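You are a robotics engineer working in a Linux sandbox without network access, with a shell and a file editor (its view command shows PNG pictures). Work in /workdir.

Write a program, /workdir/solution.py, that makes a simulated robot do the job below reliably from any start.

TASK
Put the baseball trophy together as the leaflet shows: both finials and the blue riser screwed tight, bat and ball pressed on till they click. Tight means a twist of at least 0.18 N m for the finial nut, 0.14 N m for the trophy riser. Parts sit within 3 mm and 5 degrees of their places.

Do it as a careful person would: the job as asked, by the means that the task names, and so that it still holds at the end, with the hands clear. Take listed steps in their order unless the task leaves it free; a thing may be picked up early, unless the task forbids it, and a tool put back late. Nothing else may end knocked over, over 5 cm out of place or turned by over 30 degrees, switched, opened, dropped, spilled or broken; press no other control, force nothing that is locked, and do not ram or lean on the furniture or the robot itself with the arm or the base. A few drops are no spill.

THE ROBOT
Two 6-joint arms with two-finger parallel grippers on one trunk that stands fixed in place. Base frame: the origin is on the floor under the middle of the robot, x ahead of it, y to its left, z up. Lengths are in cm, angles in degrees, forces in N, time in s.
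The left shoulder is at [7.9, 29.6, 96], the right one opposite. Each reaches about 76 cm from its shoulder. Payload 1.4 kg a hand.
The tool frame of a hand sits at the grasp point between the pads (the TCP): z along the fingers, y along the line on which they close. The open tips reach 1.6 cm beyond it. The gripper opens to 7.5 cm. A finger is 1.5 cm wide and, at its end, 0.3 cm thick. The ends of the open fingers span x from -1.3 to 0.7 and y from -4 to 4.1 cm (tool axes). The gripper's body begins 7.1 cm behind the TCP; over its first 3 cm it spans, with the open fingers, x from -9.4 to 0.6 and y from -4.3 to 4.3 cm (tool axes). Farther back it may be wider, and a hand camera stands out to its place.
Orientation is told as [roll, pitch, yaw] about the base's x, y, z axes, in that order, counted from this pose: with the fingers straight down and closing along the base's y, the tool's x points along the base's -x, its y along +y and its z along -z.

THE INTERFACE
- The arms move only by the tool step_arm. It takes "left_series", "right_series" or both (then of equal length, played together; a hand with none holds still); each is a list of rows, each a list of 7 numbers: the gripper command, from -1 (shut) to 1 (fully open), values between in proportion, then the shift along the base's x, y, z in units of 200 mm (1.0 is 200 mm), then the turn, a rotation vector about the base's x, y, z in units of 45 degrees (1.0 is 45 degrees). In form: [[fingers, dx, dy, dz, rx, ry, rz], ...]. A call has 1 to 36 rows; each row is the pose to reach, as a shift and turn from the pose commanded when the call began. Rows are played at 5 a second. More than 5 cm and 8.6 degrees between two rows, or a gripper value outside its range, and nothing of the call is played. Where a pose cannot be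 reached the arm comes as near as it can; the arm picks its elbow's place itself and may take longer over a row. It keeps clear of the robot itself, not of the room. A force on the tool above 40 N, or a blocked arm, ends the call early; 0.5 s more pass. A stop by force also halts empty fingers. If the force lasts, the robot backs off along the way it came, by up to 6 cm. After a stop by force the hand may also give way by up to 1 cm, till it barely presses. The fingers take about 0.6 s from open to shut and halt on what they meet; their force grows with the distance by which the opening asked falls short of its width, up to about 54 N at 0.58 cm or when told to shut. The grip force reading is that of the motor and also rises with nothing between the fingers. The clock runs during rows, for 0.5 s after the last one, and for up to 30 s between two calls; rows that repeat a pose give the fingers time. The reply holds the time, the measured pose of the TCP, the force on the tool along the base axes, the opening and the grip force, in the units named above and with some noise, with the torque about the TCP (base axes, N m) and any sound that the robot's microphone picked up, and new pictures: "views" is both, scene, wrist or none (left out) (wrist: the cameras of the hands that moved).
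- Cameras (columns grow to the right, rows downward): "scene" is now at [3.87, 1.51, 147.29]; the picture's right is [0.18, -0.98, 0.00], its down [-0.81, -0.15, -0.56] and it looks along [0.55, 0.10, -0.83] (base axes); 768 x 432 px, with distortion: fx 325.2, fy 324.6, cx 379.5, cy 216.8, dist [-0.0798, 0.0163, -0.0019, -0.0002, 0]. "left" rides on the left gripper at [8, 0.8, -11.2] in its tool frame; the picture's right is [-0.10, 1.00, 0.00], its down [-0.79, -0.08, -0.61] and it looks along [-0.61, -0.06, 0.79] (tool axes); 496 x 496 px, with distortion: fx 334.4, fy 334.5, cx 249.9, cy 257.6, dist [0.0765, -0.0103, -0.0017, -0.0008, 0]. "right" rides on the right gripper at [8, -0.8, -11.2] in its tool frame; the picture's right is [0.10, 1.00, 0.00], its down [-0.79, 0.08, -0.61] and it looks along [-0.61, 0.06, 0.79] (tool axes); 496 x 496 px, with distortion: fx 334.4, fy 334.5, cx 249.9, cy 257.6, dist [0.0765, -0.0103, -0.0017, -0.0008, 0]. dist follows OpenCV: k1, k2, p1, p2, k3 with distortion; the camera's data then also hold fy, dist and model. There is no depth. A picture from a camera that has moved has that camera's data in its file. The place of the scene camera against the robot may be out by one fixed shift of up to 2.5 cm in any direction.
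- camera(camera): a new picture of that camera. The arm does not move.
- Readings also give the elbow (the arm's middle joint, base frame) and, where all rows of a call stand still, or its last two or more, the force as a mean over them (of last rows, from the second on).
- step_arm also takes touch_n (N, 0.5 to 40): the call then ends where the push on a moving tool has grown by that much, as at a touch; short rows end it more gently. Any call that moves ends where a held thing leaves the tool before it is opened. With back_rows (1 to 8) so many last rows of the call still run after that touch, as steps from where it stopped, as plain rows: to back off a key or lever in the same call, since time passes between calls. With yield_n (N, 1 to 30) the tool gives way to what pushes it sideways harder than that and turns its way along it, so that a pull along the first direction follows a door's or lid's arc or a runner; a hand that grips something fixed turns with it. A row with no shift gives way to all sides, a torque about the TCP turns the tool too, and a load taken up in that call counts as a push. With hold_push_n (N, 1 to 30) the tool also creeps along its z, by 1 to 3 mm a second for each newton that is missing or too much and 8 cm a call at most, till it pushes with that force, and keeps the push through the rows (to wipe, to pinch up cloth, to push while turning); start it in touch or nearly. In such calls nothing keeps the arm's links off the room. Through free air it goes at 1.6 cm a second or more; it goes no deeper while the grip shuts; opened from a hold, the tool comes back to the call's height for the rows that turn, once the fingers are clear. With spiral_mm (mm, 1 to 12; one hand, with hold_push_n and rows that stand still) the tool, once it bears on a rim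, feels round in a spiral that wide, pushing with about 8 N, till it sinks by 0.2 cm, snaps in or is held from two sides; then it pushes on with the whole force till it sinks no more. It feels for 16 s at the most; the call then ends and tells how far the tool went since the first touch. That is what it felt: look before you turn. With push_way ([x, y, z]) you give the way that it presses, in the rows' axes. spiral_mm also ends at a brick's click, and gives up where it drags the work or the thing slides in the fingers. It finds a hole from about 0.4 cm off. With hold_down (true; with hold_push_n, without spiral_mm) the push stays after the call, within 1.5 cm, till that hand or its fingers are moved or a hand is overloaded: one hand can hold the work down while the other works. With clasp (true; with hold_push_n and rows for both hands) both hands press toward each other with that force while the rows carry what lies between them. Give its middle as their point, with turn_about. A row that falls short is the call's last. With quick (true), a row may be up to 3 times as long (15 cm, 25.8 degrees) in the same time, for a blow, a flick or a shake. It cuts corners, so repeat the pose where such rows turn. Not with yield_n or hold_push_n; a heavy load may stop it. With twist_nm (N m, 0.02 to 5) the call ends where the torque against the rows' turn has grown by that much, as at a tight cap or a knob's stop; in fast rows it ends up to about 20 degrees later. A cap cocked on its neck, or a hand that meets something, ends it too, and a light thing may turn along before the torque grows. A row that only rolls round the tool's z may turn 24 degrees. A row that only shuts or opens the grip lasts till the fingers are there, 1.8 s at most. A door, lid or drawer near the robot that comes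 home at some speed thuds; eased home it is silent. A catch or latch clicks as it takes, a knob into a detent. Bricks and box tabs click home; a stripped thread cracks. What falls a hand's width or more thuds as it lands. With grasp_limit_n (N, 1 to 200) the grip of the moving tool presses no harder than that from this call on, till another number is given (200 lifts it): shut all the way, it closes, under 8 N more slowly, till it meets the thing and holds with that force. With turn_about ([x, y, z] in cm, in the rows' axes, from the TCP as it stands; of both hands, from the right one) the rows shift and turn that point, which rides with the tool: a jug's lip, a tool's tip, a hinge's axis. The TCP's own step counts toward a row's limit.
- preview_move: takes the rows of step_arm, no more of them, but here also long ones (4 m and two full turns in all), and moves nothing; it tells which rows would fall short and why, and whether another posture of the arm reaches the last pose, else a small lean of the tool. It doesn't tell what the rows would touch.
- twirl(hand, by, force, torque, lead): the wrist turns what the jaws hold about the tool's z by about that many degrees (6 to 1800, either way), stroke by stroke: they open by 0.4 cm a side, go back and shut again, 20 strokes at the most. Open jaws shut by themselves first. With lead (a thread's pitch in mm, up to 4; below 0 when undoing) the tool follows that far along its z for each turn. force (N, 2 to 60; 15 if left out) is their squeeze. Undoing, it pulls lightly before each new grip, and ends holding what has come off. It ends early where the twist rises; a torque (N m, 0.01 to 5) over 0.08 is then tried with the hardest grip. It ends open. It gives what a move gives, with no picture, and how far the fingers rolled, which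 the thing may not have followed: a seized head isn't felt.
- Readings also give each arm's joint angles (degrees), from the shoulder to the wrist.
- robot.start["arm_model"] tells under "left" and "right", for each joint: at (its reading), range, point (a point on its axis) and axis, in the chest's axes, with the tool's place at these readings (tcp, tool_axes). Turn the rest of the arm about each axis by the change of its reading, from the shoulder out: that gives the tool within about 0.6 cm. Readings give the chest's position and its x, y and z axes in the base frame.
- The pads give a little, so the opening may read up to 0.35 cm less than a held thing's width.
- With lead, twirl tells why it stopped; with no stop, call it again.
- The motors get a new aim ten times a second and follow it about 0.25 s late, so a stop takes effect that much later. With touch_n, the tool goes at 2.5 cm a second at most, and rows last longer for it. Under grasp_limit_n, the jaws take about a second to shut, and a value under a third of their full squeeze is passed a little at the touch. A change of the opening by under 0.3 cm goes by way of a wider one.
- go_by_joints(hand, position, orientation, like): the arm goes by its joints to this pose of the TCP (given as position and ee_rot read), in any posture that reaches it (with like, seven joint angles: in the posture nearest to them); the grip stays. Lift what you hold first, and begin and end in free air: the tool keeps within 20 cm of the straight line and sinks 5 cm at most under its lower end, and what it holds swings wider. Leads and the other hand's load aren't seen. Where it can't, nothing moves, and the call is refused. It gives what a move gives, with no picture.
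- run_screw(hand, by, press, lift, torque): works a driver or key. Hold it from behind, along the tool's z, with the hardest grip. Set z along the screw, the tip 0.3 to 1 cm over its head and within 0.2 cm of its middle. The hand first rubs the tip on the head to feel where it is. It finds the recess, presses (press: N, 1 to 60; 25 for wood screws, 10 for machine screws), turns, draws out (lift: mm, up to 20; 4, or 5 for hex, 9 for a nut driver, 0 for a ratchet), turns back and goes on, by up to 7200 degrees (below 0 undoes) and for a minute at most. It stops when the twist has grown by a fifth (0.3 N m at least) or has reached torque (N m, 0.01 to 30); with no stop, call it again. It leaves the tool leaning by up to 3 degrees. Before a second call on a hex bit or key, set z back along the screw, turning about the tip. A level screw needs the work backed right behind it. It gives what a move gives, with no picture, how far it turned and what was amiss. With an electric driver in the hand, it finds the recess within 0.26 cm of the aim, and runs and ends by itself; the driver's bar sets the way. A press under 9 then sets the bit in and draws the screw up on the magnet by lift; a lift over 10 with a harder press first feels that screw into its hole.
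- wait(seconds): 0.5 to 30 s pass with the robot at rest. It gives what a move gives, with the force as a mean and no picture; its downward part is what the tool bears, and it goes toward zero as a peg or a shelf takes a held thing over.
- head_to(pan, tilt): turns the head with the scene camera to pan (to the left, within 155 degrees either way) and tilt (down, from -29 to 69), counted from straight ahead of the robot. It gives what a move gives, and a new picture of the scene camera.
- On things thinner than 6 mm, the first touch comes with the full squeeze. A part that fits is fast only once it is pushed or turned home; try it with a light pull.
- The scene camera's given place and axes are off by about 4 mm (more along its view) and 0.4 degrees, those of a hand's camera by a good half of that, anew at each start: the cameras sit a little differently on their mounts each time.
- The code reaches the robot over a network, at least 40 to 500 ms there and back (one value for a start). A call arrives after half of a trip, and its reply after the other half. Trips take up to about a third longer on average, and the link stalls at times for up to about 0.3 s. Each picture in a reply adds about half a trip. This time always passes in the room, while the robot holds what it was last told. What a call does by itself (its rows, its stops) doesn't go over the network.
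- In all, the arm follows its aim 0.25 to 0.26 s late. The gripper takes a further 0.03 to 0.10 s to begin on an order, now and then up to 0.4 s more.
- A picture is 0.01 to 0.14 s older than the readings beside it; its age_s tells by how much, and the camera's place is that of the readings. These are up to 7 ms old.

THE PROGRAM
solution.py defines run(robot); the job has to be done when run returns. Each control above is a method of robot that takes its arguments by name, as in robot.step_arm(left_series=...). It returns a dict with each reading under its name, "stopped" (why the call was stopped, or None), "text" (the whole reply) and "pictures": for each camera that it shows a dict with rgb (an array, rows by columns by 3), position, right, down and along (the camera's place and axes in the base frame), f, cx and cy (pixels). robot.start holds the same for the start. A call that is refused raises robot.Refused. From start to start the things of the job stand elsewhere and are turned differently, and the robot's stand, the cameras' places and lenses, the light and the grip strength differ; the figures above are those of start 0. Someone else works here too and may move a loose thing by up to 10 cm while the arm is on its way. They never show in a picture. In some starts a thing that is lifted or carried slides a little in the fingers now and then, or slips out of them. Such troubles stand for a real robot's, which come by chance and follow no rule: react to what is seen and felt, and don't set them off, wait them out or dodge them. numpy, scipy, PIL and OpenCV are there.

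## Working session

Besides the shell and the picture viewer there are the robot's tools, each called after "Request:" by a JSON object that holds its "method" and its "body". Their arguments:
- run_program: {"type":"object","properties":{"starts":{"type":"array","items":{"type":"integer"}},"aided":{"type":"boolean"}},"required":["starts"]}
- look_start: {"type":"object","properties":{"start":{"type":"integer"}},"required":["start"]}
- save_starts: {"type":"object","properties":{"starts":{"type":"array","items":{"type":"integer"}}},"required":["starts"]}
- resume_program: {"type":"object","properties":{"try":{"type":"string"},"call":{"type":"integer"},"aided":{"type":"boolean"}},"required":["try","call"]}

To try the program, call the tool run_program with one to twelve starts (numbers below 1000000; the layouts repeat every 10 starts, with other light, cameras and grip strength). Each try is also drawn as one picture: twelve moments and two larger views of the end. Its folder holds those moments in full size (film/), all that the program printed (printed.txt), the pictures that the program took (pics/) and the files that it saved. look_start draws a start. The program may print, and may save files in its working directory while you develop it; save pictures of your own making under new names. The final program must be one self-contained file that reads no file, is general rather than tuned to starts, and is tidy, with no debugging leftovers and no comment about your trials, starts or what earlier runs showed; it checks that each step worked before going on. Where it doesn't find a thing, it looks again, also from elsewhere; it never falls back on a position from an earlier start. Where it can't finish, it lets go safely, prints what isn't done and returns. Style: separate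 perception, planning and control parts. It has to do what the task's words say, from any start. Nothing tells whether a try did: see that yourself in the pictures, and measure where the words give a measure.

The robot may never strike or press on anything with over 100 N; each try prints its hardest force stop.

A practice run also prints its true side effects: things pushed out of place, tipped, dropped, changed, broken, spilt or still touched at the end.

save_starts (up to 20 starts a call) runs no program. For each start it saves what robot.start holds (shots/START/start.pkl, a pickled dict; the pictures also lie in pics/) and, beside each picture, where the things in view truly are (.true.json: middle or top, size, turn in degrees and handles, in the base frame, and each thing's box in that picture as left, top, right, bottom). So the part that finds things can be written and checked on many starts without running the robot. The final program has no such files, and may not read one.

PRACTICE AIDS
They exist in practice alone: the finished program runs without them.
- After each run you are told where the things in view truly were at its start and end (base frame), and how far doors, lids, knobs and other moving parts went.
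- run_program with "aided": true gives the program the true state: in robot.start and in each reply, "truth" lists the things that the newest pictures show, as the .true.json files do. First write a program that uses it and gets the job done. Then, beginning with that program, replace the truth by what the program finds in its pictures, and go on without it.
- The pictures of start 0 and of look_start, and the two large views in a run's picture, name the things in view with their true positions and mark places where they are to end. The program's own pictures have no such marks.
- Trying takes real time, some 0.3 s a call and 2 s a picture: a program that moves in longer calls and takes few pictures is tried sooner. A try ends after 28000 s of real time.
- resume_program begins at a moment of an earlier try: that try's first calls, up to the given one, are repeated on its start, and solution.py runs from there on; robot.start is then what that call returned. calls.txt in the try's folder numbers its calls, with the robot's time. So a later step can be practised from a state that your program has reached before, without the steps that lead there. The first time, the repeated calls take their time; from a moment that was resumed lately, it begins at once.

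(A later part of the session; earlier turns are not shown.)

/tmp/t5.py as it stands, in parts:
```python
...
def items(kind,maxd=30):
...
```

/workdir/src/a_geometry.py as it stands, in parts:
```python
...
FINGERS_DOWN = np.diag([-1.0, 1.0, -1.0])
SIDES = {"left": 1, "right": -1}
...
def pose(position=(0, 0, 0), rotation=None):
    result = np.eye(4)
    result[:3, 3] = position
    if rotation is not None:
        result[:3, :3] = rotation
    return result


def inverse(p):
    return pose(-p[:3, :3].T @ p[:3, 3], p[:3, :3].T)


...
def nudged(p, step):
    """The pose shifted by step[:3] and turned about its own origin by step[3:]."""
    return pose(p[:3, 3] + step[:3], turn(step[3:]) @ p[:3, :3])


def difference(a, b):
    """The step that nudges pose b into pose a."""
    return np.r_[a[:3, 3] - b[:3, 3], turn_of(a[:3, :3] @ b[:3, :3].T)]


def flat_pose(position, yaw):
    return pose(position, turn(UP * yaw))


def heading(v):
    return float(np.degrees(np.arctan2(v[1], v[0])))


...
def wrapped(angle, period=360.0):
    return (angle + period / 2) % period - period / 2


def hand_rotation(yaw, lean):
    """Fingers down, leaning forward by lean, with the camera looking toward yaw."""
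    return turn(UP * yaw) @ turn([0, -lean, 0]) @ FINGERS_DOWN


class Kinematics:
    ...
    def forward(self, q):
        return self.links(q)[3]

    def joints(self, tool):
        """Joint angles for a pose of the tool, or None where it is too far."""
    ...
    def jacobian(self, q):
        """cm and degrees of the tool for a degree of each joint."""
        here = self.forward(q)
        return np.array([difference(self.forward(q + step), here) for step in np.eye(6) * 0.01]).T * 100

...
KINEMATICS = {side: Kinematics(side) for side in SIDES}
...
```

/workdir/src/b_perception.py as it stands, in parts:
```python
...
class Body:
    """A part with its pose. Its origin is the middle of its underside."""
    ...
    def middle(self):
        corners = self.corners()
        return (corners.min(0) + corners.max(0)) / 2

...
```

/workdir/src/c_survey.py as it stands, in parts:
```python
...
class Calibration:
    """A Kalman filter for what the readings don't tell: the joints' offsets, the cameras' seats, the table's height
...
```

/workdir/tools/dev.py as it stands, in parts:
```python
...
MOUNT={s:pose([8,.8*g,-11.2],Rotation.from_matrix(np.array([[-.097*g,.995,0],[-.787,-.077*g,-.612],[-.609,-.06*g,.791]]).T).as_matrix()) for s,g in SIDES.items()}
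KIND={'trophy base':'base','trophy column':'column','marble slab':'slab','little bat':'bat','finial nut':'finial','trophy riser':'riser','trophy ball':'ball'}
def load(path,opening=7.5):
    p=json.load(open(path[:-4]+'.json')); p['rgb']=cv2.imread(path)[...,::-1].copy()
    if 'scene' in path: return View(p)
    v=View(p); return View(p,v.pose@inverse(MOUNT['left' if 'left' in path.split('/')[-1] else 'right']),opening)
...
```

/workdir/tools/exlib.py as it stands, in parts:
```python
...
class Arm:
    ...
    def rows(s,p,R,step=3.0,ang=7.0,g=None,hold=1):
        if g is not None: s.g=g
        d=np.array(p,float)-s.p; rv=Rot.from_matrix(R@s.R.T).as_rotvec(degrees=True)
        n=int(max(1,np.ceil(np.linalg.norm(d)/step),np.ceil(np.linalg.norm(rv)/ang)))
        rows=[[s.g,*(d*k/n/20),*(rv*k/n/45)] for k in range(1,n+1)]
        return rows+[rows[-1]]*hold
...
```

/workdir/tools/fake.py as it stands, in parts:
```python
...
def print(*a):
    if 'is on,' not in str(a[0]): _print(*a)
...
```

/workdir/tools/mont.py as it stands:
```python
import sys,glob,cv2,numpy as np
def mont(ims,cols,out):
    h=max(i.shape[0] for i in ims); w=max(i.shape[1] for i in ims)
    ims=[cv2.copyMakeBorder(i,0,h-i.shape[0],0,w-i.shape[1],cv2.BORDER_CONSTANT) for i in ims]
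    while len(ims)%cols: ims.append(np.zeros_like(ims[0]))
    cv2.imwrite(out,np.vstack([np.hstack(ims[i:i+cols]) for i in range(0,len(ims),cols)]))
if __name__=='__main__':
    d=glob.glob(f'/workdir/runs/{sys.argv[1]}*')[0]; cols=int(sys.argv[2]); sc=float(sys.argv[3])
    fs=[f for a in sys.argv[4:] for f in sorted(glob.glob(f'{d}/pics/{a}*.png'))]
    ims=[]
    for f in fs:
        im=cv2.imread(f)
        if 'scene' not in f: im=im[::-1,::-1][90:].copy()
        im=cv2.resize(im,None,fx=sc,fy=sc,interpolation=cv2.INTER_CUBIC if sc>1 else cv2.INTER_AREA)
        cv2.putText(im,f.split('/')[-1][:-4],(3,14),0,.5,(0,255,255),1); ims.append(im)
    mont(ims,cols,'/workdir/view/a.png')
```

View /workdir/view/a.png

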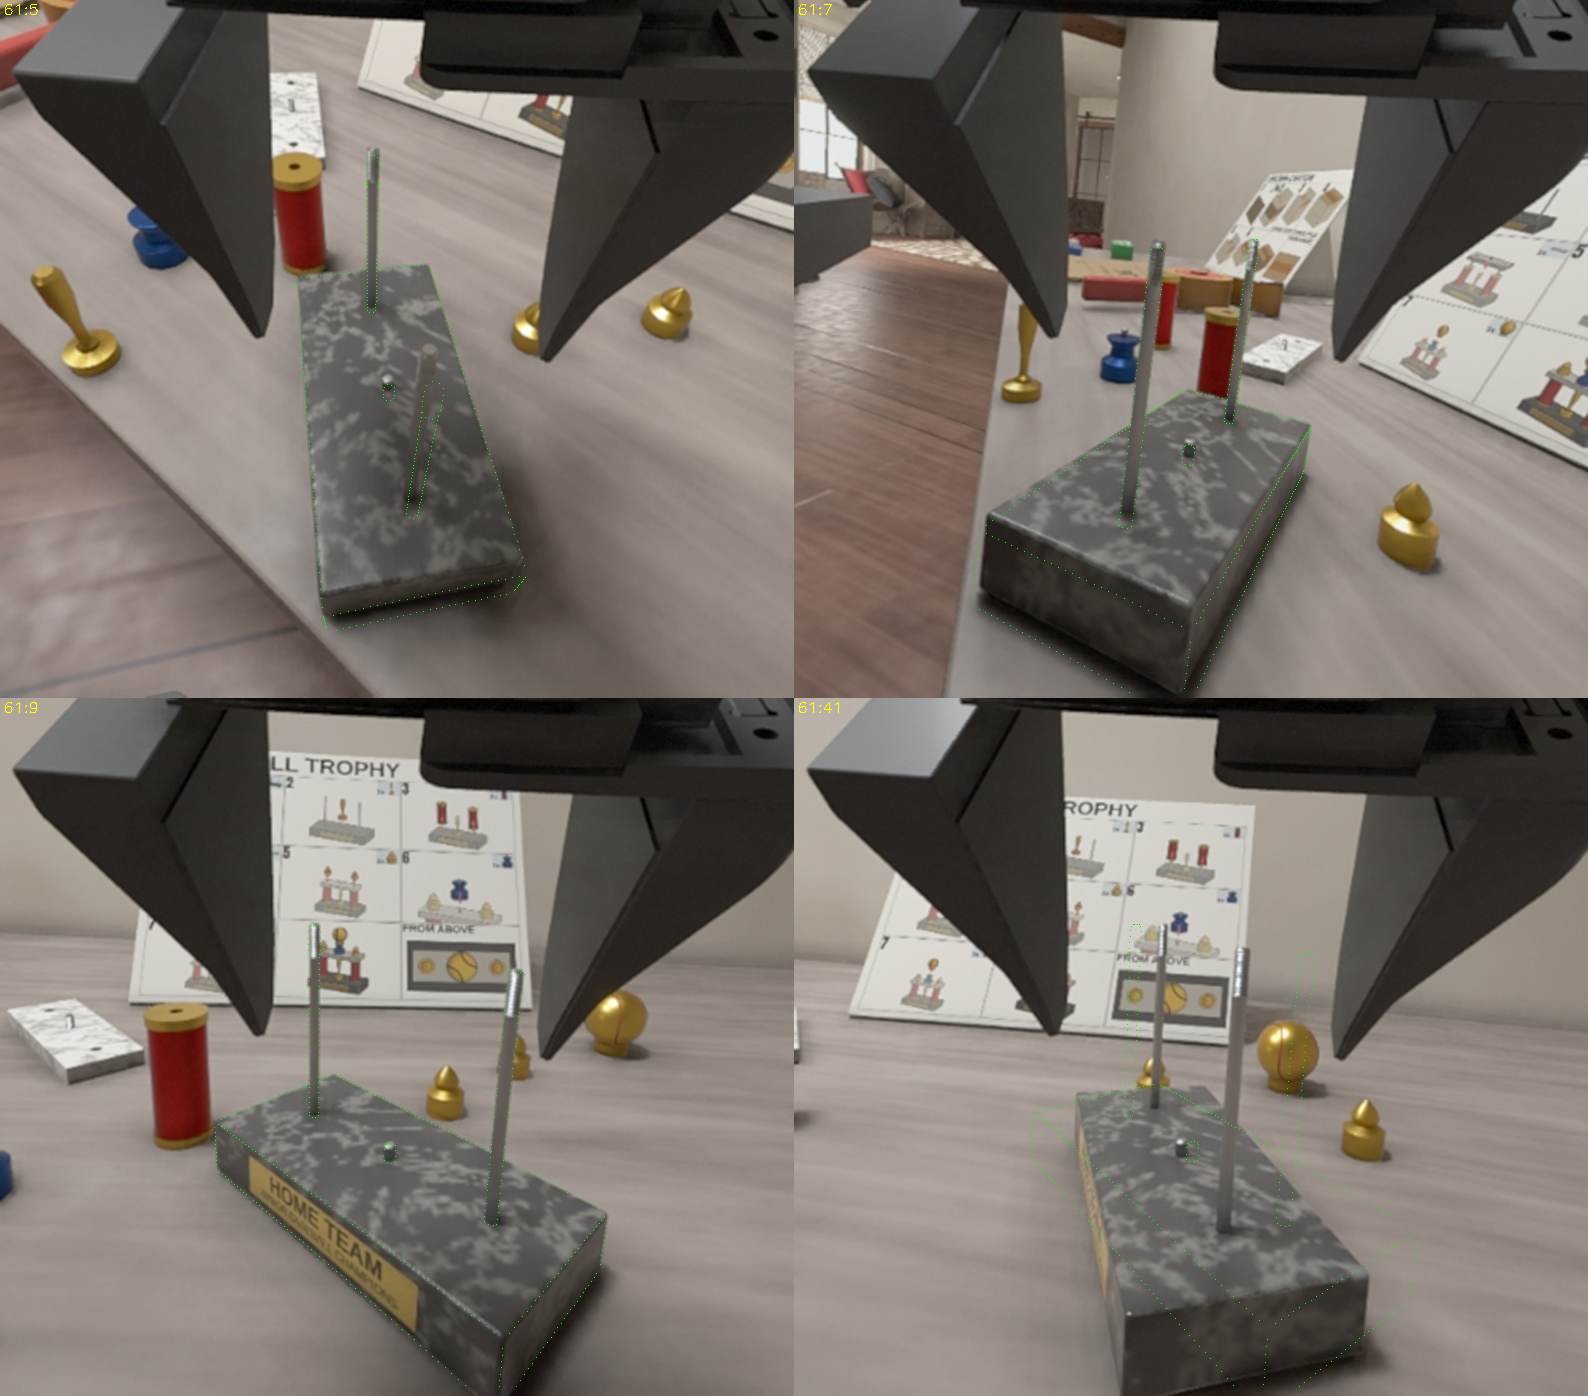

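```bash
cd /workdir && for f in runs/02[1-8]_*/trace.txt; do echo "$(echo $f | cut -c6-16) $(grep -A6 -m1 CALIBRATE $f | grep ' sight' | head -3 | sed -E 's/.*sight (FAILED )?(\[[^]]*\]).*/\1\2/' | tr '\n' ' ') $(grep -A6 -m1 CALIBRATE $f | grep ' sight' | head -3 | tail -1 | sed -E 's/.*base (e\[[^]]*\]) table ([0-9.]*).*/\1 \2/')"; done | cut -c1-200; cat tools/dev.py | head -40
```

```text
023_start30 [0.43, 0.63, 0.91] [0.88] [0.9]  e[ 0.31 -0.02] 73.61
023_start31 [0.34, 0.91] [0.88] [0.91]  e[2.48 0.66] 74.12
023_start32 [0.41, 0.86] [0.9] [0.89]  e[-0.52  0.11] 73.69
023_start33 [0.68] [0.91] [0.85]  e[-0.64 -0.33] 73.41
023_start34 [0.41, 0.89] [0.8] [0.85]  e[ 0.68 -0.98] 73.37
023_start35 [0.34, 0.88] [0.87] [0.91]  e[-0.53  0.39] 73.93
023_start36 [0.85] [0.92] [0.9]  e[-0.77  0.14] 73.96
023_start37 [0.54, 0.86] [0.86] [0.83]  e[ 0.11 -0.45] 73.96
023_start38 [0.42, 0.65, 0.81] [0.92] [0.91]  e[ 0.74 -0.27] 73.77
023_start39 [0.33, 0.85] [0.85] [0.88]  e[-0.29 -0.17] 74.00
024_start40 [0.49, 0.86] [0.87] [0.89]  e[0.58 0.32] 73.68
024_start41 [0.36, 0.93] [0.91] [0.92]  e[2.31 0.73] 74.26
024_start42 [0.41, 0.71, 0.34, 0.62, 0.29] [0.9] [0.89]  e[-0.47  0.57] 74.44
024_start43 [0.28, 0.42, 0.76] [0.9] [0.87]  e[-0.35 -0.13] 74.21
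024_start44 [0.88] [0.82] [0.85]  e[ 0.2  -0.84] 73.42
024_start45 [0.62, 0.65, 0.57, 0.37, 0.55] [0.84] [0.9]  e[-0.39  0.23] 74.19
024_start46 [0.27, 0.85] [0.91] [0.89]  e[-0.87  0.24] 73.51
024_start47 [0.82] [0.85] [0.83]  e[ 0.03 -0.14] 73.52
024_start48 [0.37, 0.82] [0.9] [0.9]  e[0.93 0.29] 73.69
024_start49 [0.56, 0.86] [0.85] [0.84]  e[-0.39 -0.45] 73.82
025_start50 [0.48, 0.83] [0.89] [0.89]  e[ 0.34 -0.11] 73.83
025_start51 [0.45, 0.75] [0.87] [0.89]  e[2.19 0.42] 74.33
025_start52 [0.69, 0.86] [0.91] [0.88]  e[-0.7  -0.05] 73.91
025_start53 [0.41, 0.42, 0.74, 0.33, 0.34] [0.88] [0.88]  e[-0.5   0.08] 74.17
025_start54 [0.64, 0.87] [0.84] [0.85]  e[ 0.77 -0.98] 74.04
025_start55 [0.83] [0.86] [0.9]  e[0.08 0.33] 73.95
025_start56 [0.38, 0.82] [0.91] [0.89]  e[-0.39  0.17] 73.99
025_start57 [0.42, 0.87] [0.9] [0.85]  e[ 0.4  -0.28] 73.79
025_start58 [0.42, 0.56, 0.3, 0.38, 0.3] [0.92] [0.9]  e[0.88 0.3 ] 73.68
025_start59 [0.36, 0.88] [0.85] [0.87]  e[-0.04 -0.49] 74.33
026_start41 [0.39, 0.93] [0.91] [0.92]  e[2.3  0.73] 74.28
026_start42 [0.43, 0.71, 0.32, 0.61, 0.32] [0.9] [0.88]  e[-0.53  0.61] 74.41
026_start45 [0.58, 0.62, 0.58, 0.39, 0.51] [0.85] [0.89]  e[-0.38  0.23] 74.13
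026_start46 [0.19, 0.83] [0.91] [0.9]  e[-0.91  0.16] 73.53
026_start47 [0.82] [0.85] [0.81]  e[-0.01 -0.09] 73.53
026_start48 [0.37, 0.82] [0.9] [0.9]  e[0.91 0.27] 73.72
028_start61 [0.45, 0.64, 0.41, 0.4, 0.23] [0.72, 0.74, 0.56, 0.36, 0.4] [0.9]  e[2.46 1.35] 73.98
028_start64 [0.62, 0.89] [0.87] [0.86]  e[ 0.87 -0.59] 73.69
028_start65 [0.55, 0.58, 0.46, 0.47, 0.4] [0.84] [0.88]  e[-0.55  0.06] 73.84
import glob,json,sys,pickle,time
sys.path.insert(0,'/workdir/tools')
from mont import mont
for _f in sorted(glob.glob('/workdir/src/[a-g]_*.py')): exec(compile(open(_f).read(),_f,'exec'))
np.set_printoptions(precision=2,suppress=True,linewidth=200)
MOUNT={s:pose([8,.8*g,-11.2],Rotation.from_matrix(np.array([[-.097*g,.995,0],[-.787,-.077*g,-.612],[-.609,-.06*g,.791]]).T).as_matrix()) for s,g in SIDES.items()}
KIND={'trophy base':'base','trophy column':'column','marble slab':'slab','little bat':'bat','finial nut':'finial','trophy riser':'riser','trophy ball':'ball'}
def load(path,opening=7.5):
    p=json.load(open(path[:-4]+'.json')); p['rgb']=cv2.imread(path)[...,::-1].copy()
    if 'scene' in path: return View(p)
    v=View(p); return View(p,v.pose@inverse(MOUNT['left' if 'left' in path.split('/')[-1] else 'right']),opening)
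def pic(run,name,opening=7.5): return load(glob.glob(f'/workdir/runs/{run}*/pics/{name}*.png')[0],opening)
def true_bodies(start):
    seen={}
    for s in (start%10,start%10+10):
        for c in ['scene','left','right']:
            for th in json.load(open(f'/workdir/shots/{s}/pics/000_{c}.true.json'))['things']:
                if th['name'] in KIND: seen[(th['name'],tuple(th['centre']))]=th
    return [Body(KIND[t['name']],flat_pose([*t['centre'][:2],74],t['yaw'])) for k,t in sorted(seen.items())]
def overlay(view,bodies,sc=2,box=None,gamma=.7,screens=(),dots=True):
    im=(255*(view.rgb[...,::-1]/255)**gamma).astype(np.uint8)
    hulls=hand_hulls(view.tool(),view.opening) if view.mount is not None else []
    S=[seen_edges(view,b,[*bodies,*hulls,*screens]) for b in bodies]
    if box=='auto':
        P=np.vstack([s['pixel'] for s in S]); lo=np.maximum(P.min(0)-8,0).astype(int); hi=(P.max(0)+8).astype(int); box=(*lo,*(hi-lo))
    x0,y0,w,h=box or (0,0,*view.size)
    im=cv2.resize(im[y0:y0+h,x0:x0+w],None,fx=sc,fy=sc,interpolation=cv2.INTER_CUBIC)
    for s in S:
        for p,o in zip(s['pixel'],s['outline']):
            q=((p-[x0,y0]+.5)*sc-.5).round().astype(int)
            if sc>=2: cv2.circle(im,tuple(q),1,(0,255,0) if o else (255,255,0),-1)
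            elif 0<=q[1]<im.shape[0] and 0<=q[0]<im.shape[1]: im[q[1],q[0]]=(0,255,0)
    return im if view.mount is None else im[::-1,::-1].copy()
def aim(view,bodies,reach=50,others=(),**kw):
    best=None; p0=view.pose.copy()
    mid=np.mean([b.position for b in bodies],0)+UP*2
    for s in outline_shifts(view,bodies,[*bodies,*others],reach):
        view.pose=p0.copy()
        u=Unknown([view],[1.5,1.5,1.5,4,4,4],origin=view.tool()[:3,3])
        px=view.project(mid); r=view.rays([px,px+s])
```

```bash
cd /workdir && cat src/b_perception.py
```

```text
# ======================================================================================
# Perception: pictures, and fitting the shapes of the parts to their edges
# ======================================================================================

def ramp(value, low, high):
    return np.clip((value - low) / (high - low), 0, 1)


def disc(radius):
    return cv2.getStructuringElement(cv2.MORPH_ELLIPSE, (2 * int(radius) + 1,) * 2)


def sample(image, pixels):
    """Bilinear samples of an image at pixels (rows of an array, columns, x and y)."""
    pixels = pixels.astype(np.float32)
    return cv2.remap(image, pixels[..., 0], pixels[..., 1], cv2.INTER_LINEAR, borderMode=cv2.BORDER_REPLICATE)


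class View:
    """A picture with its camera. tool and opening are those of the hand that carries it."""

    def __init__(self, picture, tool=None, opening=None):
        axes = np.array([picture["right"], picture["down"], picture["along"]], float).T
        self.pose = pose(picture["position"], Rotation.from_matrix(axes).as_matrix())
        self.focal = np.array([picture["f"], picture.get("fy", picture["f"])])
        self.centre = np.array([picture["cx"], picture["cy"]])
        self.distortion = np.array(picture.get("dist", np.zeros(5)), float)
        self.rgb = np.asarray(picture["rgb"], np.float32)
        self.size = np.array(self.rgb.shape[1::-1])
        self.mount = None if tool is None else inverse(tool) @ self.pose
        self.opening = opening
        self.hand = self._hand_mask()
        self.likeness = self._likeness()

    def tool(self):
        return self.pose @ inverse(self.mount)

    def project(self, points):
        local = (points - self.pose[:3, 3]) @ self.pose[:3, :3]
        flat = np.clip(local[..., :2] / np.maximum(local[..., 2:], 0.2), -1.6, 1.6)
        x, y = flat[..., 0], flat[..., 1]
        k1, k2, p1, p2, k3 = self.distortion
        r2 = np.minimum(x * x + y * y, 2.4)
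        gain = 1 + r2 * (k1 + r2 * (k2 + r2 * k3))
        bent = np.stack([x * gain + 2 * p1 * x * y + p2 * (r2 + 2 * x * x),
                         y * gain + p1 * (r2 + 2 * y * y) + 2 * p2 * x * y], -1)
        return bent * self.focal + self.centre

    def rays(self, pixels):
        matrix = np.array([[self.focal[0], 0, self.centre[0]], [0, self.focal[1], self.centre[1]], [0, 0, 1]])
        flat = cv2.undistortPoints(np.asarray(pixels, float).reshape(-1, 1, 2), matrix, self.distortion)[:, 0]
        return unit(np.c_[flat, np.ones(len(flat))] @ self.pose[:3, :3].T)

    def on_plane(self, pixels, height):
        rays = self.rays(pixels)
        return self.pose[:3, 3] + rays * ((height - self.pose[2, 3]) / np.minimum(rays[:, 2:], -1e-3))

    def level_shifts(self, point, pixel_shifts):
        """The level shifts that move a point by so many pixels in the picture."""
        return self.on_plane(self.project(point) + np.reshape(pixel_shifts, (-1, 2)), point[2]) - point

    def shows(self, pixels, border=3):
        return ((pixels > border) & (pixels < self.size - 1 - border)).all(-1)

    def fill(self, mask, points, value=1):
        hull = cv2.convexHull(np.round(self.project(points) * 8).astype(np.int32))
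        cv2.fillConvexPoly(mask, hull, value, shift=3)

    def _hand_mask(self):
        """The pixels that the camera's own hand covers."""
        mask = np.zeros(self.rgb.shape[:2], np.uint8)
        if self.mount is not None:
            for corners in (*finger_corners(self.opening), PALM):
                self.fill(mask, apply(self.tool(), corners))
        return mask

    def _likeness(self):
        """For each material, an image that is high where the picture looks like it."""
        soft = cv2.GaussianBlur(self.rgb, (0, 0), 0.7)
        log = np.log(soft + 6)
        warm, yellow = log[..., 0] - log[..., 1], log[..., 1] - log[..., 2]
        light = np.log(soft.mean(2) + 6)
        plain = (abs(warm - 0.1) < 0.2) & (abs(yellow - 0.1) < 0.25) & (light > np.log(50)) & (self.hand == 0)
        if plain.sum() > 2000:
            warm, yellow = warm - np.median(warm[plain]), yellow - np.median(yellow[plain])
        self.warm, self.yellow, self.light = warm, yellow, light
        return {GOLD: ramp(yellow, 0.2, 0.7) * ramp(yellow - warm, -0.1, 0.25),
                RED: ramp(warm - np.maximum(yellow, 0), 0.3, 0.8),
                BLUE: ramp(-warm - yellow, 0.45, 1.0),
                WHITE: 2.0 * cv2.morphologyEx(light, cv2.MORPH_CLOSE, disc(2)) - 2 * abs(yellow),
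                DARK: -1.6 * cv2.morphologyEx(light, cv2.MORPH_OPEN, disc(2)) - 2 * abs(warm + yellow + 0.2)}


class Body:
    """A part with its pose. Its origin is the middle of its underside."""

    def __init__(self, kind, where):
        self.kind, self.pose, self.solids = kind, where, SHAPES[kind]

    @property
    def position(self):
        return self.pose[:3, 3]

    @property
    def axis(self):
        return self.pose[:3, 2]

    def upright(self):
        return self.axis[2] > 0.85

    def corners(self):
        return apply(self.pose, CORNERS[self.kind])

    def middle(self):
        corners = self.corners()
        return (corners.min(0) + corners.max(0)) / 2

    def edges(self, eye, spacing):
        local = apply(inverse(self.pose), eye)
        samples = joined([s for solid in self.solids for s in solid.edges(local, spacing)])
        samples["point"] = apply(self.pose, samples["point"])
        for key in ("tangent", "outward"):
            samples[key] = unit(samples[key]) @ self.pose[:3, :3].T
        return samples

    def hides(self, eye, points):
        back = inverse(self.pose)
        return np.any([solid.hides(apply(back, eye), apply(back, points)) for solid in self.solids], axis=0)

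    def pieces(self):
        return [(apply(self.pose, points), material) for points, material in PIECES[self.kind]]

    def clearance(self, points):
        local = apply(inverse(self.pose), points)
        return np.min([solid.clearance(local) for solid in self.solids], axis=0)


class Hull:
    """A convex piece of a hand that may hide parts from a camera."""

    def __init__(self, corners):
        self.planes = ConvexHull(corners).equations

    def hides(self, eye, points):
        slope = (points - eye) @ self.planes[:, :3].T
        share = -(self.planes[:, :3] @ eye + self.planes[:, 3]) / np.where(abs(slope) < 1e-9, 1e-9, slope)
        first = np.where(slope < 0, share, 0).max(1)
        last = np.where(slope > 0, share, 1).min(1)
        return np.maximum(first, 0) < np.minimum(last, 0.995)


def hand_hulls(tool, opening):
    return [Hull(apply(tool, corners)) for corners in (*finger_corners(opening), PALM)]


def seen_edges(view, body, screens, pixel_spacing=3.5):
    """The samples of a body's edges that the view shows, with their pixels and normals."""
    eye = view.pose[:3, 3]
    spacing = pixel_spacing * max(np.linalg.norm(body.position + body.pose[:3, 2] * 2 - eye), 8) / view.focal[0]
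    samples = body.edges(eye, spacing)
    point = samples["point"]
    pixel = view.project(point)
    samples = chosen(dict(samples, pixel=pixel), view.shows(pixel) & ((point - eye) @ view.pose[:3, 2] > 2))
    probe = samples["point"] + 0.04 * samples["outward"] + 0.05 * unit(eye - samples["point"])
    hidden = np.zeros(len(probe), bool)
    for screen in screens:
        hidden |= screen.hides(eye, probe)
    samples = chosen(samples, ~hidden)
    point, pixel = samples["point"], samples["pixel"]
    along = unit(view.project(point + 0.01 * samples["tangent"]) - pixel)
    normal = np.c_[along[:, 1], -along[:, 0]]
    outward = ((view.project(point + 0.01 * samples["outward"]) - pixel) * normal).sum(1)
    samples["normal"] = normal * np.where(outward < 0, -1, 1)[:, None]
    return samples


def edge_candidates(view, samples, reach, keep=4):
    """Offsets along the normals where the picture has an edge, and how well each suits its sample."""
    offsets = np.arange(-reach - 3, reach + 3.01, 0.5)
    normal, pixel = samples["normal"], samples["pixel"]
    line = pixel[:, None] + offsets[:, None] * normal[:, None]
    along = np.c_[-normal[:, 1], normal[:, 0]][:, None]
    colours = sum(sample(view.rgb, line + k * along) for k in (-1.2, 0, 1.2)) / 3
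    slope = np.linalg.norm(ndimage.gaussian_filter1d(colours, 1.3, axis=1, order=1, mode="nearest"), axis=2) * 2
    level = ndimage.uniform_filter1d(colours.mean(2), 7, axis=1)
    suit = ramp(slope / (level + 25), 0.02, 0.17)
    for material, image in view.likeness.items():
        rows = (samples["material"] == material) & samples["outline"]
        if rows.any():
            likeness = sample(image, line[rows])
            drop = np.roll(likeness, 4, axis=1) - np.roll(likeness, -4, axis=1)
            least = 0.5 if material == WHITE else 0.12
            suit[rows] *= least + (1 - least) * ramp(drop, 0, 0.5)
    before, after = np.roll(slope, 1, axis=1), np.roll(slope, -1, axis=1)
    suit *= (slope >= before) & (slope > after) & (abs(offsets) <= reach)
    fine = offsets + 0.25 * (before - after) / np.minimum(before - 2 * slope + after, -1e-6)
    best = np.argsort(-suit * np.exp(-0.5 * (offsets / reach) ** 2), axis=1)[:, :keep]
    return np.take_along_axis(np.clip(fine, -reach - 1, reach + 1), best, 1), np.take_along_axis(suit, best, 1)


class Unknown:
    """Poses that move together in a fit, with how far they may lie from where they began."""

    def __init__(self, members, spread, axes=None, origin=None):
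        self.members = members
        self.frame = pose(members[0].pose[:3, 3] if origin is None else origin)
        self.begin = self.frame.copy()
        both = np.kron(np.eye(2), np.eye(3) if axes is None else axes)
        self.covariance = both @ np.diag(np.asarray(spread, float) ** 2) @ both.T
        self.stiffness = np.linalg.inv(self.covariance)

    def move(self, step):
        frame = nudged(self.frame, step)
        for member in self.members:
            member.pose = frame @ inverse(self.frame) @ member.pose
        self.frame = frame


def fit(views, bodies, unknowns, reaches=(12, 7, 4, 2.5, 2), screens=()):
    """Moves the unknowns (cameras and bodies) till the bodies' edges lie on those of the pictures.

    Returns, for each view and body, the share of edge samples that the picture bears out and their number.
    """
    support = {}
    for reach in reaches:
        hulls = [hull for view in views if view.mount is not None for hull in hand_hulls(view.tool(), view.opening)]
        rows, candidates, suits, weights, spans = [], [], [], [], []
        for view, body in itertools.product(views, bodies):
            samples = seen_edges(view, body, [*bodies, *hulls, *screens])
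            count = len(samples["pixel"])
            support[view, body] = (0.0, count)
            if count < 4:
                continue
            point = samples["point"]
            pull = np.stack([((view.project(point + 0.01 * axis) - samples["pixel"]) * samples["normal"]).sum(1)
                             for axis in np.eye(3)], 1) * 100
            row = np.zeros((count, 6 * len(unknowns)))
            for k, unknown in enumerate(unknowns):
                sign = (body in unknown.members) - (view in unknown.members)
                row[:, 6 * k:6 * k + 6] = sign * np.c_[pull, np.radians(np.cross(point - unknown.frame[:3, 3], pull))]
            offsets, suit = edge_candidates(view, samples, reach)
            spans.append((view, body, sum(map(len, rows)), count))
            rows.append(row), candidates.append(offsets), suits.append(suit), weights.append(samples["weight"])
        if not rows:
            break
        rows, candidates, suits, weights = map(np.concatenate, (rows, candidates, suits, weights))
        stiffness = block_diag(*[unknown.stiffness for unknown in unknowns])
        strayed = np.concatenate([difference(unknown.frame, unknown.begin) for unknown in unknowns])
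        step = np.zeros(rows.shape[1])
        for width in np.geomspace(reach * 0.6, max(reach * 0.25, 0.6), 6):
            miss = candidates - (rows @ step)[:, None]
            match = suits * np.exp(-0.5 * (miss / width) ** 2)
            share = match / (match.sum(1, keepdims=True) + 0.25)
            weight = weights * share.sum(1) / (width + 0.6) ** 2
            target = (share * candidates).sum(1) / np.maximum(share.sum(1), 1e-9)
            covariance = np.linalg.inv(rows.T @ (rows * weight[:, None]) + stiffness)
            step = covariance @ (rows.T @ (weight * target) - stiffness @ strayed)
        for k, unknown in enumerate(unknowns):
            own = slice(6 * k, 6 * k + 6)
            unknown.move(step[own])
            unknown.covariance = covariance[own, own]
        borne = ramp((suits * (abs(candidates - (rows @ step)[:, None]) < 1.3)).max(1), 0.05, 0.4)
        for view, body, first, count in spans:
            part = slice(first, first + count)
            support[view, body] = (float(np.average(borne[part], weights=weights[part])), count)
    return support


def outline_shifts(view, bodies, screens, reach, count=3):
    """The likeliest shifts, in pixels, that lay the bodies' outlines on the picture's."""
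    samples = joined([seen_edges(view, body, screens, 5.0) for body in bodies])
    steps = np.arange(-reach, reach + 0.1, 2.0)
    shifts = np.stack(np.meshgrid(steps, steps), -1).reshape(-1, 2)
    score = np.zeros(len(shifts))
    for material, image in view.likeness.items():
        rows = (samples["material"] == material) & samples["outline"]
        if rows.any():
            image = cv2.GaussianBlur(image, (0, 0), 1.5)
            pixels, normal = samples["pixel"][rows][:, None] + shifts, samples["normal"][rows][:, None]
            drop = sample(image, pixels - 3 * normal) - sample(image, pixels + 3 * normal)
            free = sample(view.hand, pixels) == 0
            score += (np.clip(drop, -0.1, 0.6) * free).sum(0)
    score = score.reshape(len(steps), -1)
    peaks = np.flatnonzero(score == ndimage.maximum_filter(score, 5))
    return shifts[peaks[np.argsort(-score.flat[peaks])[:count]]]


def table_shifts(view, body, screens, reach, count=3):
    """The likeliest shifts along the table that lay a body's edges on edges of the picture, whatever their shade."""
    samples = seen_edges(view, body, [body, *screens], 6.0)
    steps = np.arange(-reach, reach + 0.1, 3.0)
    shifts = view.level_shifts(body.middle(), np.stack(np.meshgrid(steps, steps), -1))
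    if len(samples["point"]) == 0:
        return shifts[:0]
    pixels = view.project(samples["point"][:, None] + shifts)
    gradient = [ndimage.gaussian_filter(view.light, 2.0, order) for order in ((0, 1), (1, 0))]
    slopes = np.stack([sample(image, pixels) for image in gradient], -1)
    across = abs((slopes * samples["normal"][:, None]).sum(-1))
    suit = ramp(across, 0.006, 0.03) * (across / (np.linalg.norm(slopes, axis=-1) + 1e-6)) ** 6
    free = view.shows(pixels) & (sample(cv2.dilate(view.hand, disc(3)), pixels) == 0)
    score = (samples["weight"] @ np.where(free, suit, 0.3)).reshape(len(steps), -1)
    peaks = np.flatnonzero(score == ndimage.maximum_filter(score, 3))
    return shifts[peaks[np.argsort(-score.flat[peaks])[:count]]]
```

```bash
cd /workdir && cat > tools/t27.py <<'EOF'
exec(open('/workdir/tools/dev.py').read())
for d in sorted(glob.glob('/workdir/runs/025_start*'))+['/workdir/runs/028_start61']:
    L=pickle.load(open(d+'/log.pkl','rb')); C={c[0]:c for c in L['calls']}; rows=[]
    for e in L['log']:
        if e['what']!='measure_grip' or not e['truth']: continue
        k,p=e['part'][0]; b=Body(k,p); c=[t for t in e['truth'] if KIND[t['name']]==k]
        if not c: continue
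        t=min(c,key=lambda t:np.linalg.norm(np.array(t['centre'])-b.middle()))
        r=C[e['pic']][3]; s=e['side']
        read=pose(r[s+'_position'],Rotation.from_euler('xyz',r[s+'_ee_rot'],degrees=True).as_matrix()@FINGERS_DOWN)
        est=e['pose']@inverse(e['mount']); err=np.array(t['centre'])-b.middle()
        if np.linalg.norm(err)>4: continue
        rows.append((s,*err,*(est[:3,3]+err-read[:3,3]),*difference(est,read)[3:]))
    for s in SIDES:
        R=np.array([r[1:] for r in rows if r[0]==s])
        if len(R): print(d[-7:],s,len(R),'true-est',np.median(R[:,:3],0),R[:,:3].std(0),'true-read',np.median(R[:,3:6],0),R[:,3:6].std(0),'rot',np.median(R[:,6:],0).round(1),'off',L['log'][-1]['state'][Calibration.OFFSETS[s]].round(1))
EOF
timeout 200 python3 tools/t27.py
```

```text
start50 left 55 true-est [ 0.39 -0.17  0.1 ] [0.13 0.23 0.21] true-read [-0.18  0.26 -0.06] [0.13 0.25 0.2 ] rot [ 0.7  1.5 -2. ] off [-1.1 -0.1  0.1  1.  -0.7 -1.7]
start50 right 2 true-est [ 0.08 -1.17  0.33] [0.12 0.28 0.1 ] true-read [-0.27  0.18  0.44] [0.01 0.05 0.13] rot [ 1.2 -0.3 -1. ] off [ 1.6  0.   0.2 -1.   1.3  2.3]
start51 left 3 true-est [-0.05  2.61 -0.81] [0.41 0.49 0.1 ] true-read [-0.33 -0.19  0.17] [0.13 0.3  0.09] rot [-2.2 -1.7 -3.8] off [ 2.2 -0.7 -0.2 -1.2 -2.  -0.6]
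start51 right 77 true-est [ 1.94  1.2  -0.71] [0.28 0.49 0.2 ] true-read [-0.26 -0.33 -0.79] [0.25 0.58 0.31] rot [-2.3  5.4 -0.5] off [-1.5  0.1 -0.5  5.7  1.7 -1.5]
start52 left 6 true-est [-0.68  0.11  0.03] [0.07 0.1  0.09] true-read [-0.2  -0.02  0.06] [0.07 0.16 0.08] rot [-0.3 -1.2  0.8] off [-0.  -0.2  0.1 -1.3  0.4  0.6]
start52 right 59 true-est [-0.63  0.05  0.25] [0.14 0.1  0.13] true-read [-0.06  0.03  0.27] [0.1  0.11 0.12] rot [ 0.6 -1.   0.3] off [-0.4  0.   0.2 -1.4 -0.7 -0.4]
start53 left 4 true-est [-0.28  0.59 -0.35] [0.21 0.25 0.1 ] true-read [-0.04 -0.18 -0.11] [0.06 0.25 0.15] rot [-0.5 -1.7 -1.7] off [ 1.  -0.2  0.3 -1.9  0.  -0.7]
start53 right 57 true-est [-0.13  0.44 -0.01] [0.1  0.19 0.19] true-read [-0.19 -0.2  -0.04] [0.16 0.19 0.13] rot [-1.8  0.1  2.2] off [-0.2  0.1  0.3 -0.   1.2 -2.5]
start54 left 2 true-est [ 0.95 -0.56 -0.51] [0.17 0.02 0.02] true-read [-0.18  1.01 -0.62] [0.11 0.16 0.01] rot [0.2 4.3 3.4] off [-1.8 -0.3  0.2  4.1 -1.2  2.4]
start54 right 53 true-est [ 0.39 -0.52 -0.37] [0.17 0.13 0.18] true-read [-0.18 -0.55 -0.52] [0.2  0.29 0.21] rot [ 2.   2.4 -0.6] off [-1.   0.1  0.2  0.8 -3.   0.2]
start55 left 2 true-est [-0.92  0.74  0.2 ] [0.12 0.06 0.06] true-read [-0.29 -0.06  0.37] [0.01 0.17 0.07] rot [-2.  -1.4  0.8] off [ 0.2 -0.  -0.1 -2.1 -0.8  1.6]
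start55 right 49 true-est [-0.38  0.43  0.02] [0.19 0.12 0.11] true-read [ 0.22 -0.11 -0.12] [0.11 0.09 0.1 ] rot [-1.4 -1.8 -0.7] off [-0.2 -0.   0.7 -1.7  2.2 -0.1]
start56 left 58 true-est [-0.7   0.12  0.18] [0.16 0.27 0.17] true-read [-0.1  -0.08  0.13] [0.07 0.12 0.12] rot [-0.5 -1.5 -2. ] off [ 1.1 -0.3  0.6 -2.  -0.8 -1.6]
start56 right 2 true-est [0.66 1.08 0.16] [0.27 0.35 0.06] true-read [ 0.17 -0.74 -0.58] [0.22 0.46 0.09] rot [-3.7  1.7 -1.8] off [-0.8  0.5  0.1  2.7  2.8 -0.1]
start57 left 56 true-est [ 0.48 -0.13  0.22] [0.13 0.2  0.18] true-read [-0.09  0.29 -0.05] [0.09 0.32 0.16] rot [2.4 1.2 1.6] off [ 0.8 -0.1  0.4  1.   2.6  2.1]
start57 right 4 true-est [ 0.34 -0.32  0.35] [0.19 0.15 0.2 ] true-read [ 0.04 -0.33 -0.31] [0.18 0.08 0.16] rot [-1.1  0.3  2.9] off [ 0.3  0.4  0.4 -0.2 -0.2 -2.8]
start58 left 54 true-est [0.61 0.01 0.32] [0.13 0.23 0.25] true-read [-0.19  0.42  0.09] [0.19 0.35 0.37] rot [ 1.4  2.1 -2.1] off [-0.3 -0.1  0.4  2.1  0.2 -1.6]
start58 right 2 true-est [ 0.8  -0.3   0.53] [0.06 0.03 0.01] true-read [ 0.02 -0.55  0.05] [0.12 0.23 0.03] rot [-1.   1.7  0.7] off [ 0.3  0.3  0.1  1.6  0.2 -0.5]
start59 left 80 true-est [-0.29 -0.21  0.07] [0.13 0.11 0.18] true-read [ 0.06  0.03 -0.  ] [0.08 0.13 0.13] rot [ 1.9 -1.2 -0.6] off [ 0.5 -0.1  0.5 -1.3  2.1 -0.3]
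start59 right 2 true-est [-0.26 -0.11  0.2 ] [0.01 0.09 0.04] true-read [-0.17  0.35  0.2 ] [0.16 0.15 0.05] rot [ 0.6 -0.6 -1.1] off [ 0.4 -0.1  0.2 -1.   0.2  1.5]
start61 right 16 true-est [ 2.08  0.86 -0.44] [0.22 0.26 0.22] true-read [-0.3  -0.08 -0.86] [0.29 0.74 0.19] rot [-2.8  5.2  1. ] off [-0.1 -0.3  0.4  5.2  1.9 -1.6]
```

```bash
cd /workdir && cat > tools/t28.py <<'EOF'
exec(open('/workdir/tools/dev.py').read())
from scipy.optimize import least_squares
def data(d):
    L=pickle.load(open(d+'/log.pkl','rb')); C={c[0]:c for c in L['calls']}; out={s:[] for s in SIDES}
    for e in L['log']:
        if e['what']!='sight' or not e['truth']: continue
        c=[t for t in e['truth'] if KIND[t['name']]=='base']
        if not c: continue
        t=c[0]; b=e['trophy'][0][1]; yaw=heading(b[:,0]); yaw+=wrapped(t['yaw']-yaw,180)
        r=C[e['pic']][3]; s=e['side']
        read=pose(r[s+'_position'],Rotation.from_euler('xyz',r[s+'_ee_rot'],degrees=True).as_matrix()@FINGERS_DOWN)
        q=KINEMATICS[s].joints(read)
        if q is None: continue
        out[s].append((e['pic'],q,read,flat_pose([*t['centre'][:2],74],yaw),e))
    return L,out
if __name__=='__main__':
  for d in sorted(glob.glob('/workdir/runs/025_start*'))+['/workdir/runs/028_start61']:
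    L,out=data(d); print(d[-7:],[t for t in out['left']+out['right']][0][4]['truth'][0] if d.endswith('50') else '')
    for s,D in out.items():
        if len(D)<15: continue
        K=KINEMATICS[s]
        # base pose that the view was fitted against = calibration state before this sight
        prev={id(e):(L['log'][k-1]['state'] if k else None) for k,e in enumerate(L['log'])}
        T=[]
        for pic,q,read,B,e in D:
            b=e['trophy'][0][1]; T.append((q,read,B@inverse(b)@e['pose']@inverse(MOUNT[s])))
        W=np.array([1/.15]*3+[1/.4]*3)
        def res(model,x): return np.array([difference(t,model(q,read,x))*W for q,read,t in T]).ravel()
        M={'joints':(lambda q,r,x:K.forward(q+x),6),'tool':(lambda q,r,x:r@nudged(pose(),x),6),'both':(lambda q,r,x:K.forward(q+x[:6])@nudged(pose(),x[6:]),12)}
        for name,(m,n) in M.items():
            f=least_squares(lambda x:np.r_[res(m,x),x*.05],np.zeros(n),loss='soft_l1'); R=res(m,f.x).reshape(-1,6)/W
            print(f'   {s} {len(T)} {name:6s} cost {f.cost:6.0f} mad',(1.48*np.median(abs(R),0)),'x',f.x.round(1))
EOF
timeout 500 python3 tools/t28.py
```

```text
start50 {'name': 'trophy base', 'centre': [59.4, 12.3, 81.0], 'size': [18.0, 8.5, 13.9], 'yaw': -102.0, 'tilt': 0, 'foot_top_z': [74.0, 87.9]}
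   left 74 joints cost    103 mad [0.12 0.15 0.1  0.21 0.27 0.25] x [-0.2  1.2 -1.8  2.1 -0.4 -2.5]
   left 74 tool   cost    161 mad [0.07 0.13 0.14 0.42 0.35 0.26] x [0.  0.2 0.  0.3 1.4 2.4]
   left 74 both   cost     86 mad [0.07 0.12 0.11 0.19 0.18 0.27] x [-0.2  0.9 -1.   1.3 -0.6 -1.3 -0.2  0.1 -0.2 -0.2  0.3  1.3]
start51 
   right 96 joints cost    277 mad [0.1  0.23 0.29 0.13 0.16 0.28] x [ 0.7  5.1 -5.4  5.9  1.5 -1.5]
   right 96 tool   cost    728 mad [0.11 0.18 0.17 1.83 0.48 0.3 ] x [ 0.3 -0.1  0.6  3.   4.5 -2.6]
   right 96 both   cost    243 mad [0.1  0.22 0.27 0.15 0.14 0.29] x [ 0.4  4.2 -5.4  6.3  1.4 -0.9  0.1  0.2  0.5  0.3  0.3 -0.9]
start52 
   right 74 joints cost    101 mad [0.05 0.14 0.1  0.16 0.17 0.18] x [-0.3 -1.2  0.9 -0.8 -0.6  0. ]
   right 74 tool   cost    148 mad [0.07 0.15 0.09 0.23 0.3  0.18] x [-0.1 -0.  -0.3 -0.3 -1.   0.3]
   right 74 both   cost     84 mad [0.09 0.12 0.08 0.14 0.17 0.17] x [-0.4 -1.2  1.8 -2.  -0.6 -0.  -0.2  0.  -0.4  0.   0.3 -0. ]
start53 
   right 74 joints cost     91 mad [0.12 0.09 0.08 0.18 0.12 0.32] x [ 0.5  0.2 -0.5  0.7  1.2 -2.4]
   right 74 tool   cost    177 mad [0.12 0.11 0.14 0.45 0.66 0.34] x [ 0.  -0.2 -0.1  0.9 -0.3 -3. ]
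   right 74 both   cost     81 mad [0.1  0.09 0.08 0.2  0.11 0.3 ] x [ 0.4  0.5 -0.2  0.2  1.2 -1.3  0.  -0.  -0.3 -0.1 -0.  -1.3]
start54 
   right 71 joints cost    112 mad [0.13 0.17 0.05 0.29 0.29 0.38] x [-2.3  0.3  0.6 -0.2 -3.5 -1.1]
   right 71 tool   cost    474 mad [0.12 0.23 0.19 0.78 0.89 0.7 ] x [ 0.2 -0.5  0.5 -1.2  2.5  0.9]
   right 71 both   cost     69 mad [0.1  0.1  0.07 0.15 0.15 0.31] x [-1.9  0.2  0.3  0.5 -3.1 -0.3 -0.1 -0.1  0.2 -0.4  0.2 -0.3]
start55 
   right 68 joints cost    125 mad [0.09 0.28 0.11 0.2  0.15 0.24] x [ 0.5 -0.1  0.6 -1.6  2.2  0.1]
   right 68 tool   cost    271 mad [0.12 0.1  0.09 0.7  0.75 0.25] x [-0.5 -0.1  0.3  1.  -1.8 -0.2]
   right 68 both   cost     64 mad [0.07 0.11 0.08 0.2  0.16 0.23] x [ 0.9 -0.5  1.1 -1.6  2.3  0.2 -0.4 -0.1  0.1 -0.  -0.   0.2]
start56 
   left 77 joints cost     90 mad [0.08 0.13 0.09 0.15 0.28 0.2 ] x [-0.2 -1.3  1.7 -1.9 -0.8 -1.6]
   left 77 tool   cost    178 mad [0.1  0.15 0.08 0.22 0.31 0.17] x [-0.1  0.1 -0.1  0.9 -1.3  1.3]
   left 77 both   cost     69 mad [0.09 0.11 0.08 0.16 0.19 0.2 ] x [ 0.1 -1.8  2.4 -2.4 -0.8 -0.6 -0.1  0.3 -0.  -0.1  0.3  0.6]
start57 
   left 73 joints cost    100 mad [0.06 0.17 0.1  0.29 0.2  0.21] x [ 0.4  1.2 -1.9  2.3  2.4  1.2]
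   left 73 tool   cost    268 mad [0.07 0.17 0.11 0.48 0.38 0.2 ] x [ 0.1  0.3 -0.  -2.1  1.7 -0.8]
   left 73 both   cost     71 mad [0.06 0.12 0.09 0.23 0.14 0.21] x [ 0.7  0.8 -0.7  1.1  2.7  0.7 -0.1  0.1 -0.2  0.2  0.5 -0.7]
start58 
   left 70 joints cost    157 mad [0.14 0.17 0.14 0.15 0.18 0.33] x [-0.3  1.  -2.1  3.5  0.2 -1.4]
   left 70 tool   cost    243 mad [0.12 0.14 0.11 0.48 0.3  0.38] x [ 0.4  0.4 -0.3 -0.4  2.3  1.1]
   left 70 both   cost    118 mad [0.11 0.13 0.15 0.16 0.17 0.33] x [-0.1  2.  -2.1  2.5  0.2 -0.6  0.2  0.3 -0.7 -0.1  0.1  0.6]
start59 
   left 93 joints cost    128 mad [0.06 0.12 0.08 0.13 0.23 0.3 ] x [ 0.9  0.1  0.1 -1.   2.1 -0.5]
   left 93 tool   cost    185 mad [0.07 0.11 0.07 0.2  0.25 0.3 ] x [-0.4  0.   0.1 -1.7 -0.9  1.3]
   left 93 both   cost     74 mad [0.07 0.09 0.07 0.15 0.19 0.31] x [ 1.1 -0.9  1.4 -1.3  2.1 -0.2 -0.5  0.1  0.1 -0.1  0.1  0.2]
start61 
   right 20 joints cost    198 mad [0.11 0.18 0.27 0.22 0.33 0.24] x [ 0.7  4.9 -5.8  6.8  1.7 -1. ]
   right 20 tool   cost    296 mad [0.19 0.2  0.16 2.45 1.13 0.29] x [ 0.4 -0.1  0.6  1.9  5.2 -1.8]
   right 20 both   cost    163 mad [0.18 0.33 0.17 0.29 0.33 0.27] x [ 0.3  2.1 -4.8  8.   1.8 -0.7 -0.3  0.5  1.4 -0.   0.7 -0.7]
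```

```bash
cd /workdir && cat > tools/t29.py <<'EOF'
exec(open('/workdir/tools/dev.py').read())
X=[('left',[-0.2,1.2,-1.8,2.1,-0.4,-2.5]),('right',[0.7,5.1,-5.4,5.9,1.5,-1.5]),('right',[-0.3,-1.2,0.9,-0.8,-0.6,0.]),('right',[0.5,0.2,-0.5,0.7,1.2,-2.4]),('right',[-2.3,0.3,0.6,-0.2,-3.5,-1.1]),
('right',[0.5,-0.1,0.6,-1.6,2.2,0.1]),('left',[-0.2,-1.3,1.7,-1.9,-0.8,-1.6]),('left',[0.4,1.2,-1.9,2.3,2.4,1.2]),('left',[-0.3,1.,-2.1,3.5,0.2,-1.4]),('left',[0.9,0.1,0.1,-1.,2.1,-0.5])]
for r,z,lean in itertools.product((25,32,39,46,55),(78,88,97),(0,20,40)):
    out=[]
    for s,x in X:
        K=KINEMATICS[s]; q=K.joints(pose(K.root*[1,1,0]+[r,0,z],hand_rotation(0,lean)))
        if q is None: break
        out.append(K.jacobian(q)[:3]@x)
    if out: print(r,z,lean,np.sqrt((np.array(out)**2).mean(0)))
K=KINEMATICS['right']; q=K.joints(pose([44,-30,84],hand_rotation(0,10))); J=K.jacobian(q)[:3]; print(q,J)
for s0,sp in ((3,.35),(2.5,.4)):
    C=np.linalg.inv(np.eye(6)/s0**2+J.T@J/sp**2); print(np.sqrt(np.diag(C))); w,v=np.linalg.eigh(C); print(np.sqrt(w),v.T)
    print([round(float(np.array(x)@np.linalg.solve(C,x)),1) for s,x in X])
EOF
timeout 100 python3 tools/t29.py
```

```text
25 78 0 [0.21 0.26 0.22]
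25 78 20 [0.21 0.26 0.24]
25 78 40 [0.25 0.26 0.44]
25 88 0 [0.21 0.26 0.28]
25 88 20 [0.22 0.26 0.22]
25 88 40 [0.19 0.26 0.18]
25 97 0 [0.25 0.26 0.33]
25 97 20 [0.26 0.26 0.27]
25 97 40 [0.24 0.26 0.23]
32 78 0 [0.24 0.26 0.32]
32 78 20 [0.21 0.26 0.4 ]
32 78 40 [0.24 0.26 0.61]
32 88 0 [0.23 0.26 0.27]
32 88 20 [0.21 0.26 0.25]
32 88 40 [0.21 0.26 0.29]
32 97 0 [0.28 0.26 0.28]
32 97 20 [0.25 0.26 0.23]
32 97 40 [0.21 0.26 0.23]
39 78 0 [0.33 0.29 0.44]
39 78 20 [0.23 0.29 0.54]
39 78 40 [0.21 0.29 0.74]
39 88 0 [0.31 0.29 0.38]
39 88 20 [0.23 0.29 0.4 ]
39 88 40 [0.21 0.29 0.49]
39 97 0 [0.38 0.29 0.38]
39 97 20 [0.27 0.29 0.37]
39 97 40 [0.22 0.29 0.4 ]
46 78 0 [0.55 0.35 0.56]
46 78 20 [0.31 0.35 0.67]
46 78 40 [0.19 0.35 0.86]
46 88 0 [0.59 0.35 0.56]
46 88 20 [0.29 0.35 0.58]
46 88 40 [0.19 0.35 0.68]
46 97 20 [0.34 0.35 0.57]
46 97 40 [0.21 0.35 0.6 ]
55 78 20 [0.57 0.45 0.85]
55 78 40 [0.25 0.45 1.01]
55 88 20 [0.66 0.45 0.86]
55 88 40 [0.22 0.45 0.9 ]
55 97 40 [0.26 0.45 0.86]
[ 0.   29.99 98.21 41.8  90.    0.  ] [[-0.   -0.21 -0.61 -0.43 -0.    0.  ]
 [ 0.66  0.    0.    0.   -0.29  0.08]
 [ 0.   -0.63 -0.4   0.    0.    0.  ]]
[1.31 1.31 1.87 2.12 2.76 2.98]
[0.36 0.47 0.75 3.   3.   3.  ] [[-0.   -0.6  -0.74 -0.32  0.   -0.  ]
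 [ 0.91 -0.   -0.   -0.   -0.4   0.11]
 [-0.   -0.7   0.29  0.66  0.   -0.  ]
 [-0.1   0.36 -0.56  0.62 -0.3  -0.26]
 [-0.4  -0.09  0.14 -0.16 -0.83  0.31]
 [ 0.    0.13 -0.21  0.23  0.24  0.91]]
[2.1, 20.1, 1.7, 1.3, 7.5, 2.8, 1.4, 3.0, 5.1, 1.8]
[1.14 1.17 1.58 1.8  2.3  2.49]
[0.41 0.54 0.84 2.5  2.5  2.5 ] [[ 0.    0.6   0.74  0.32 -0.    0.  ]
 [ 0.91 -0.   -0.   -0.   -0.4   0.11]
 [ 0.    0.7  -0.29 -0.66 -0.    0.  ]
 [-0.4   0.03 -0.05  0.06 -0.91  0.05]
 [-0.04 -0.39  0.61 -0.68 -0.08  0.03]
 [-0.08  0.01 -0.02  0.02  0.09  0.99]]
[2.8, 22.5, 1.5, 1.6, 7.2, 2.8, 2.0, 3.6, 5.4, 1.9]
```

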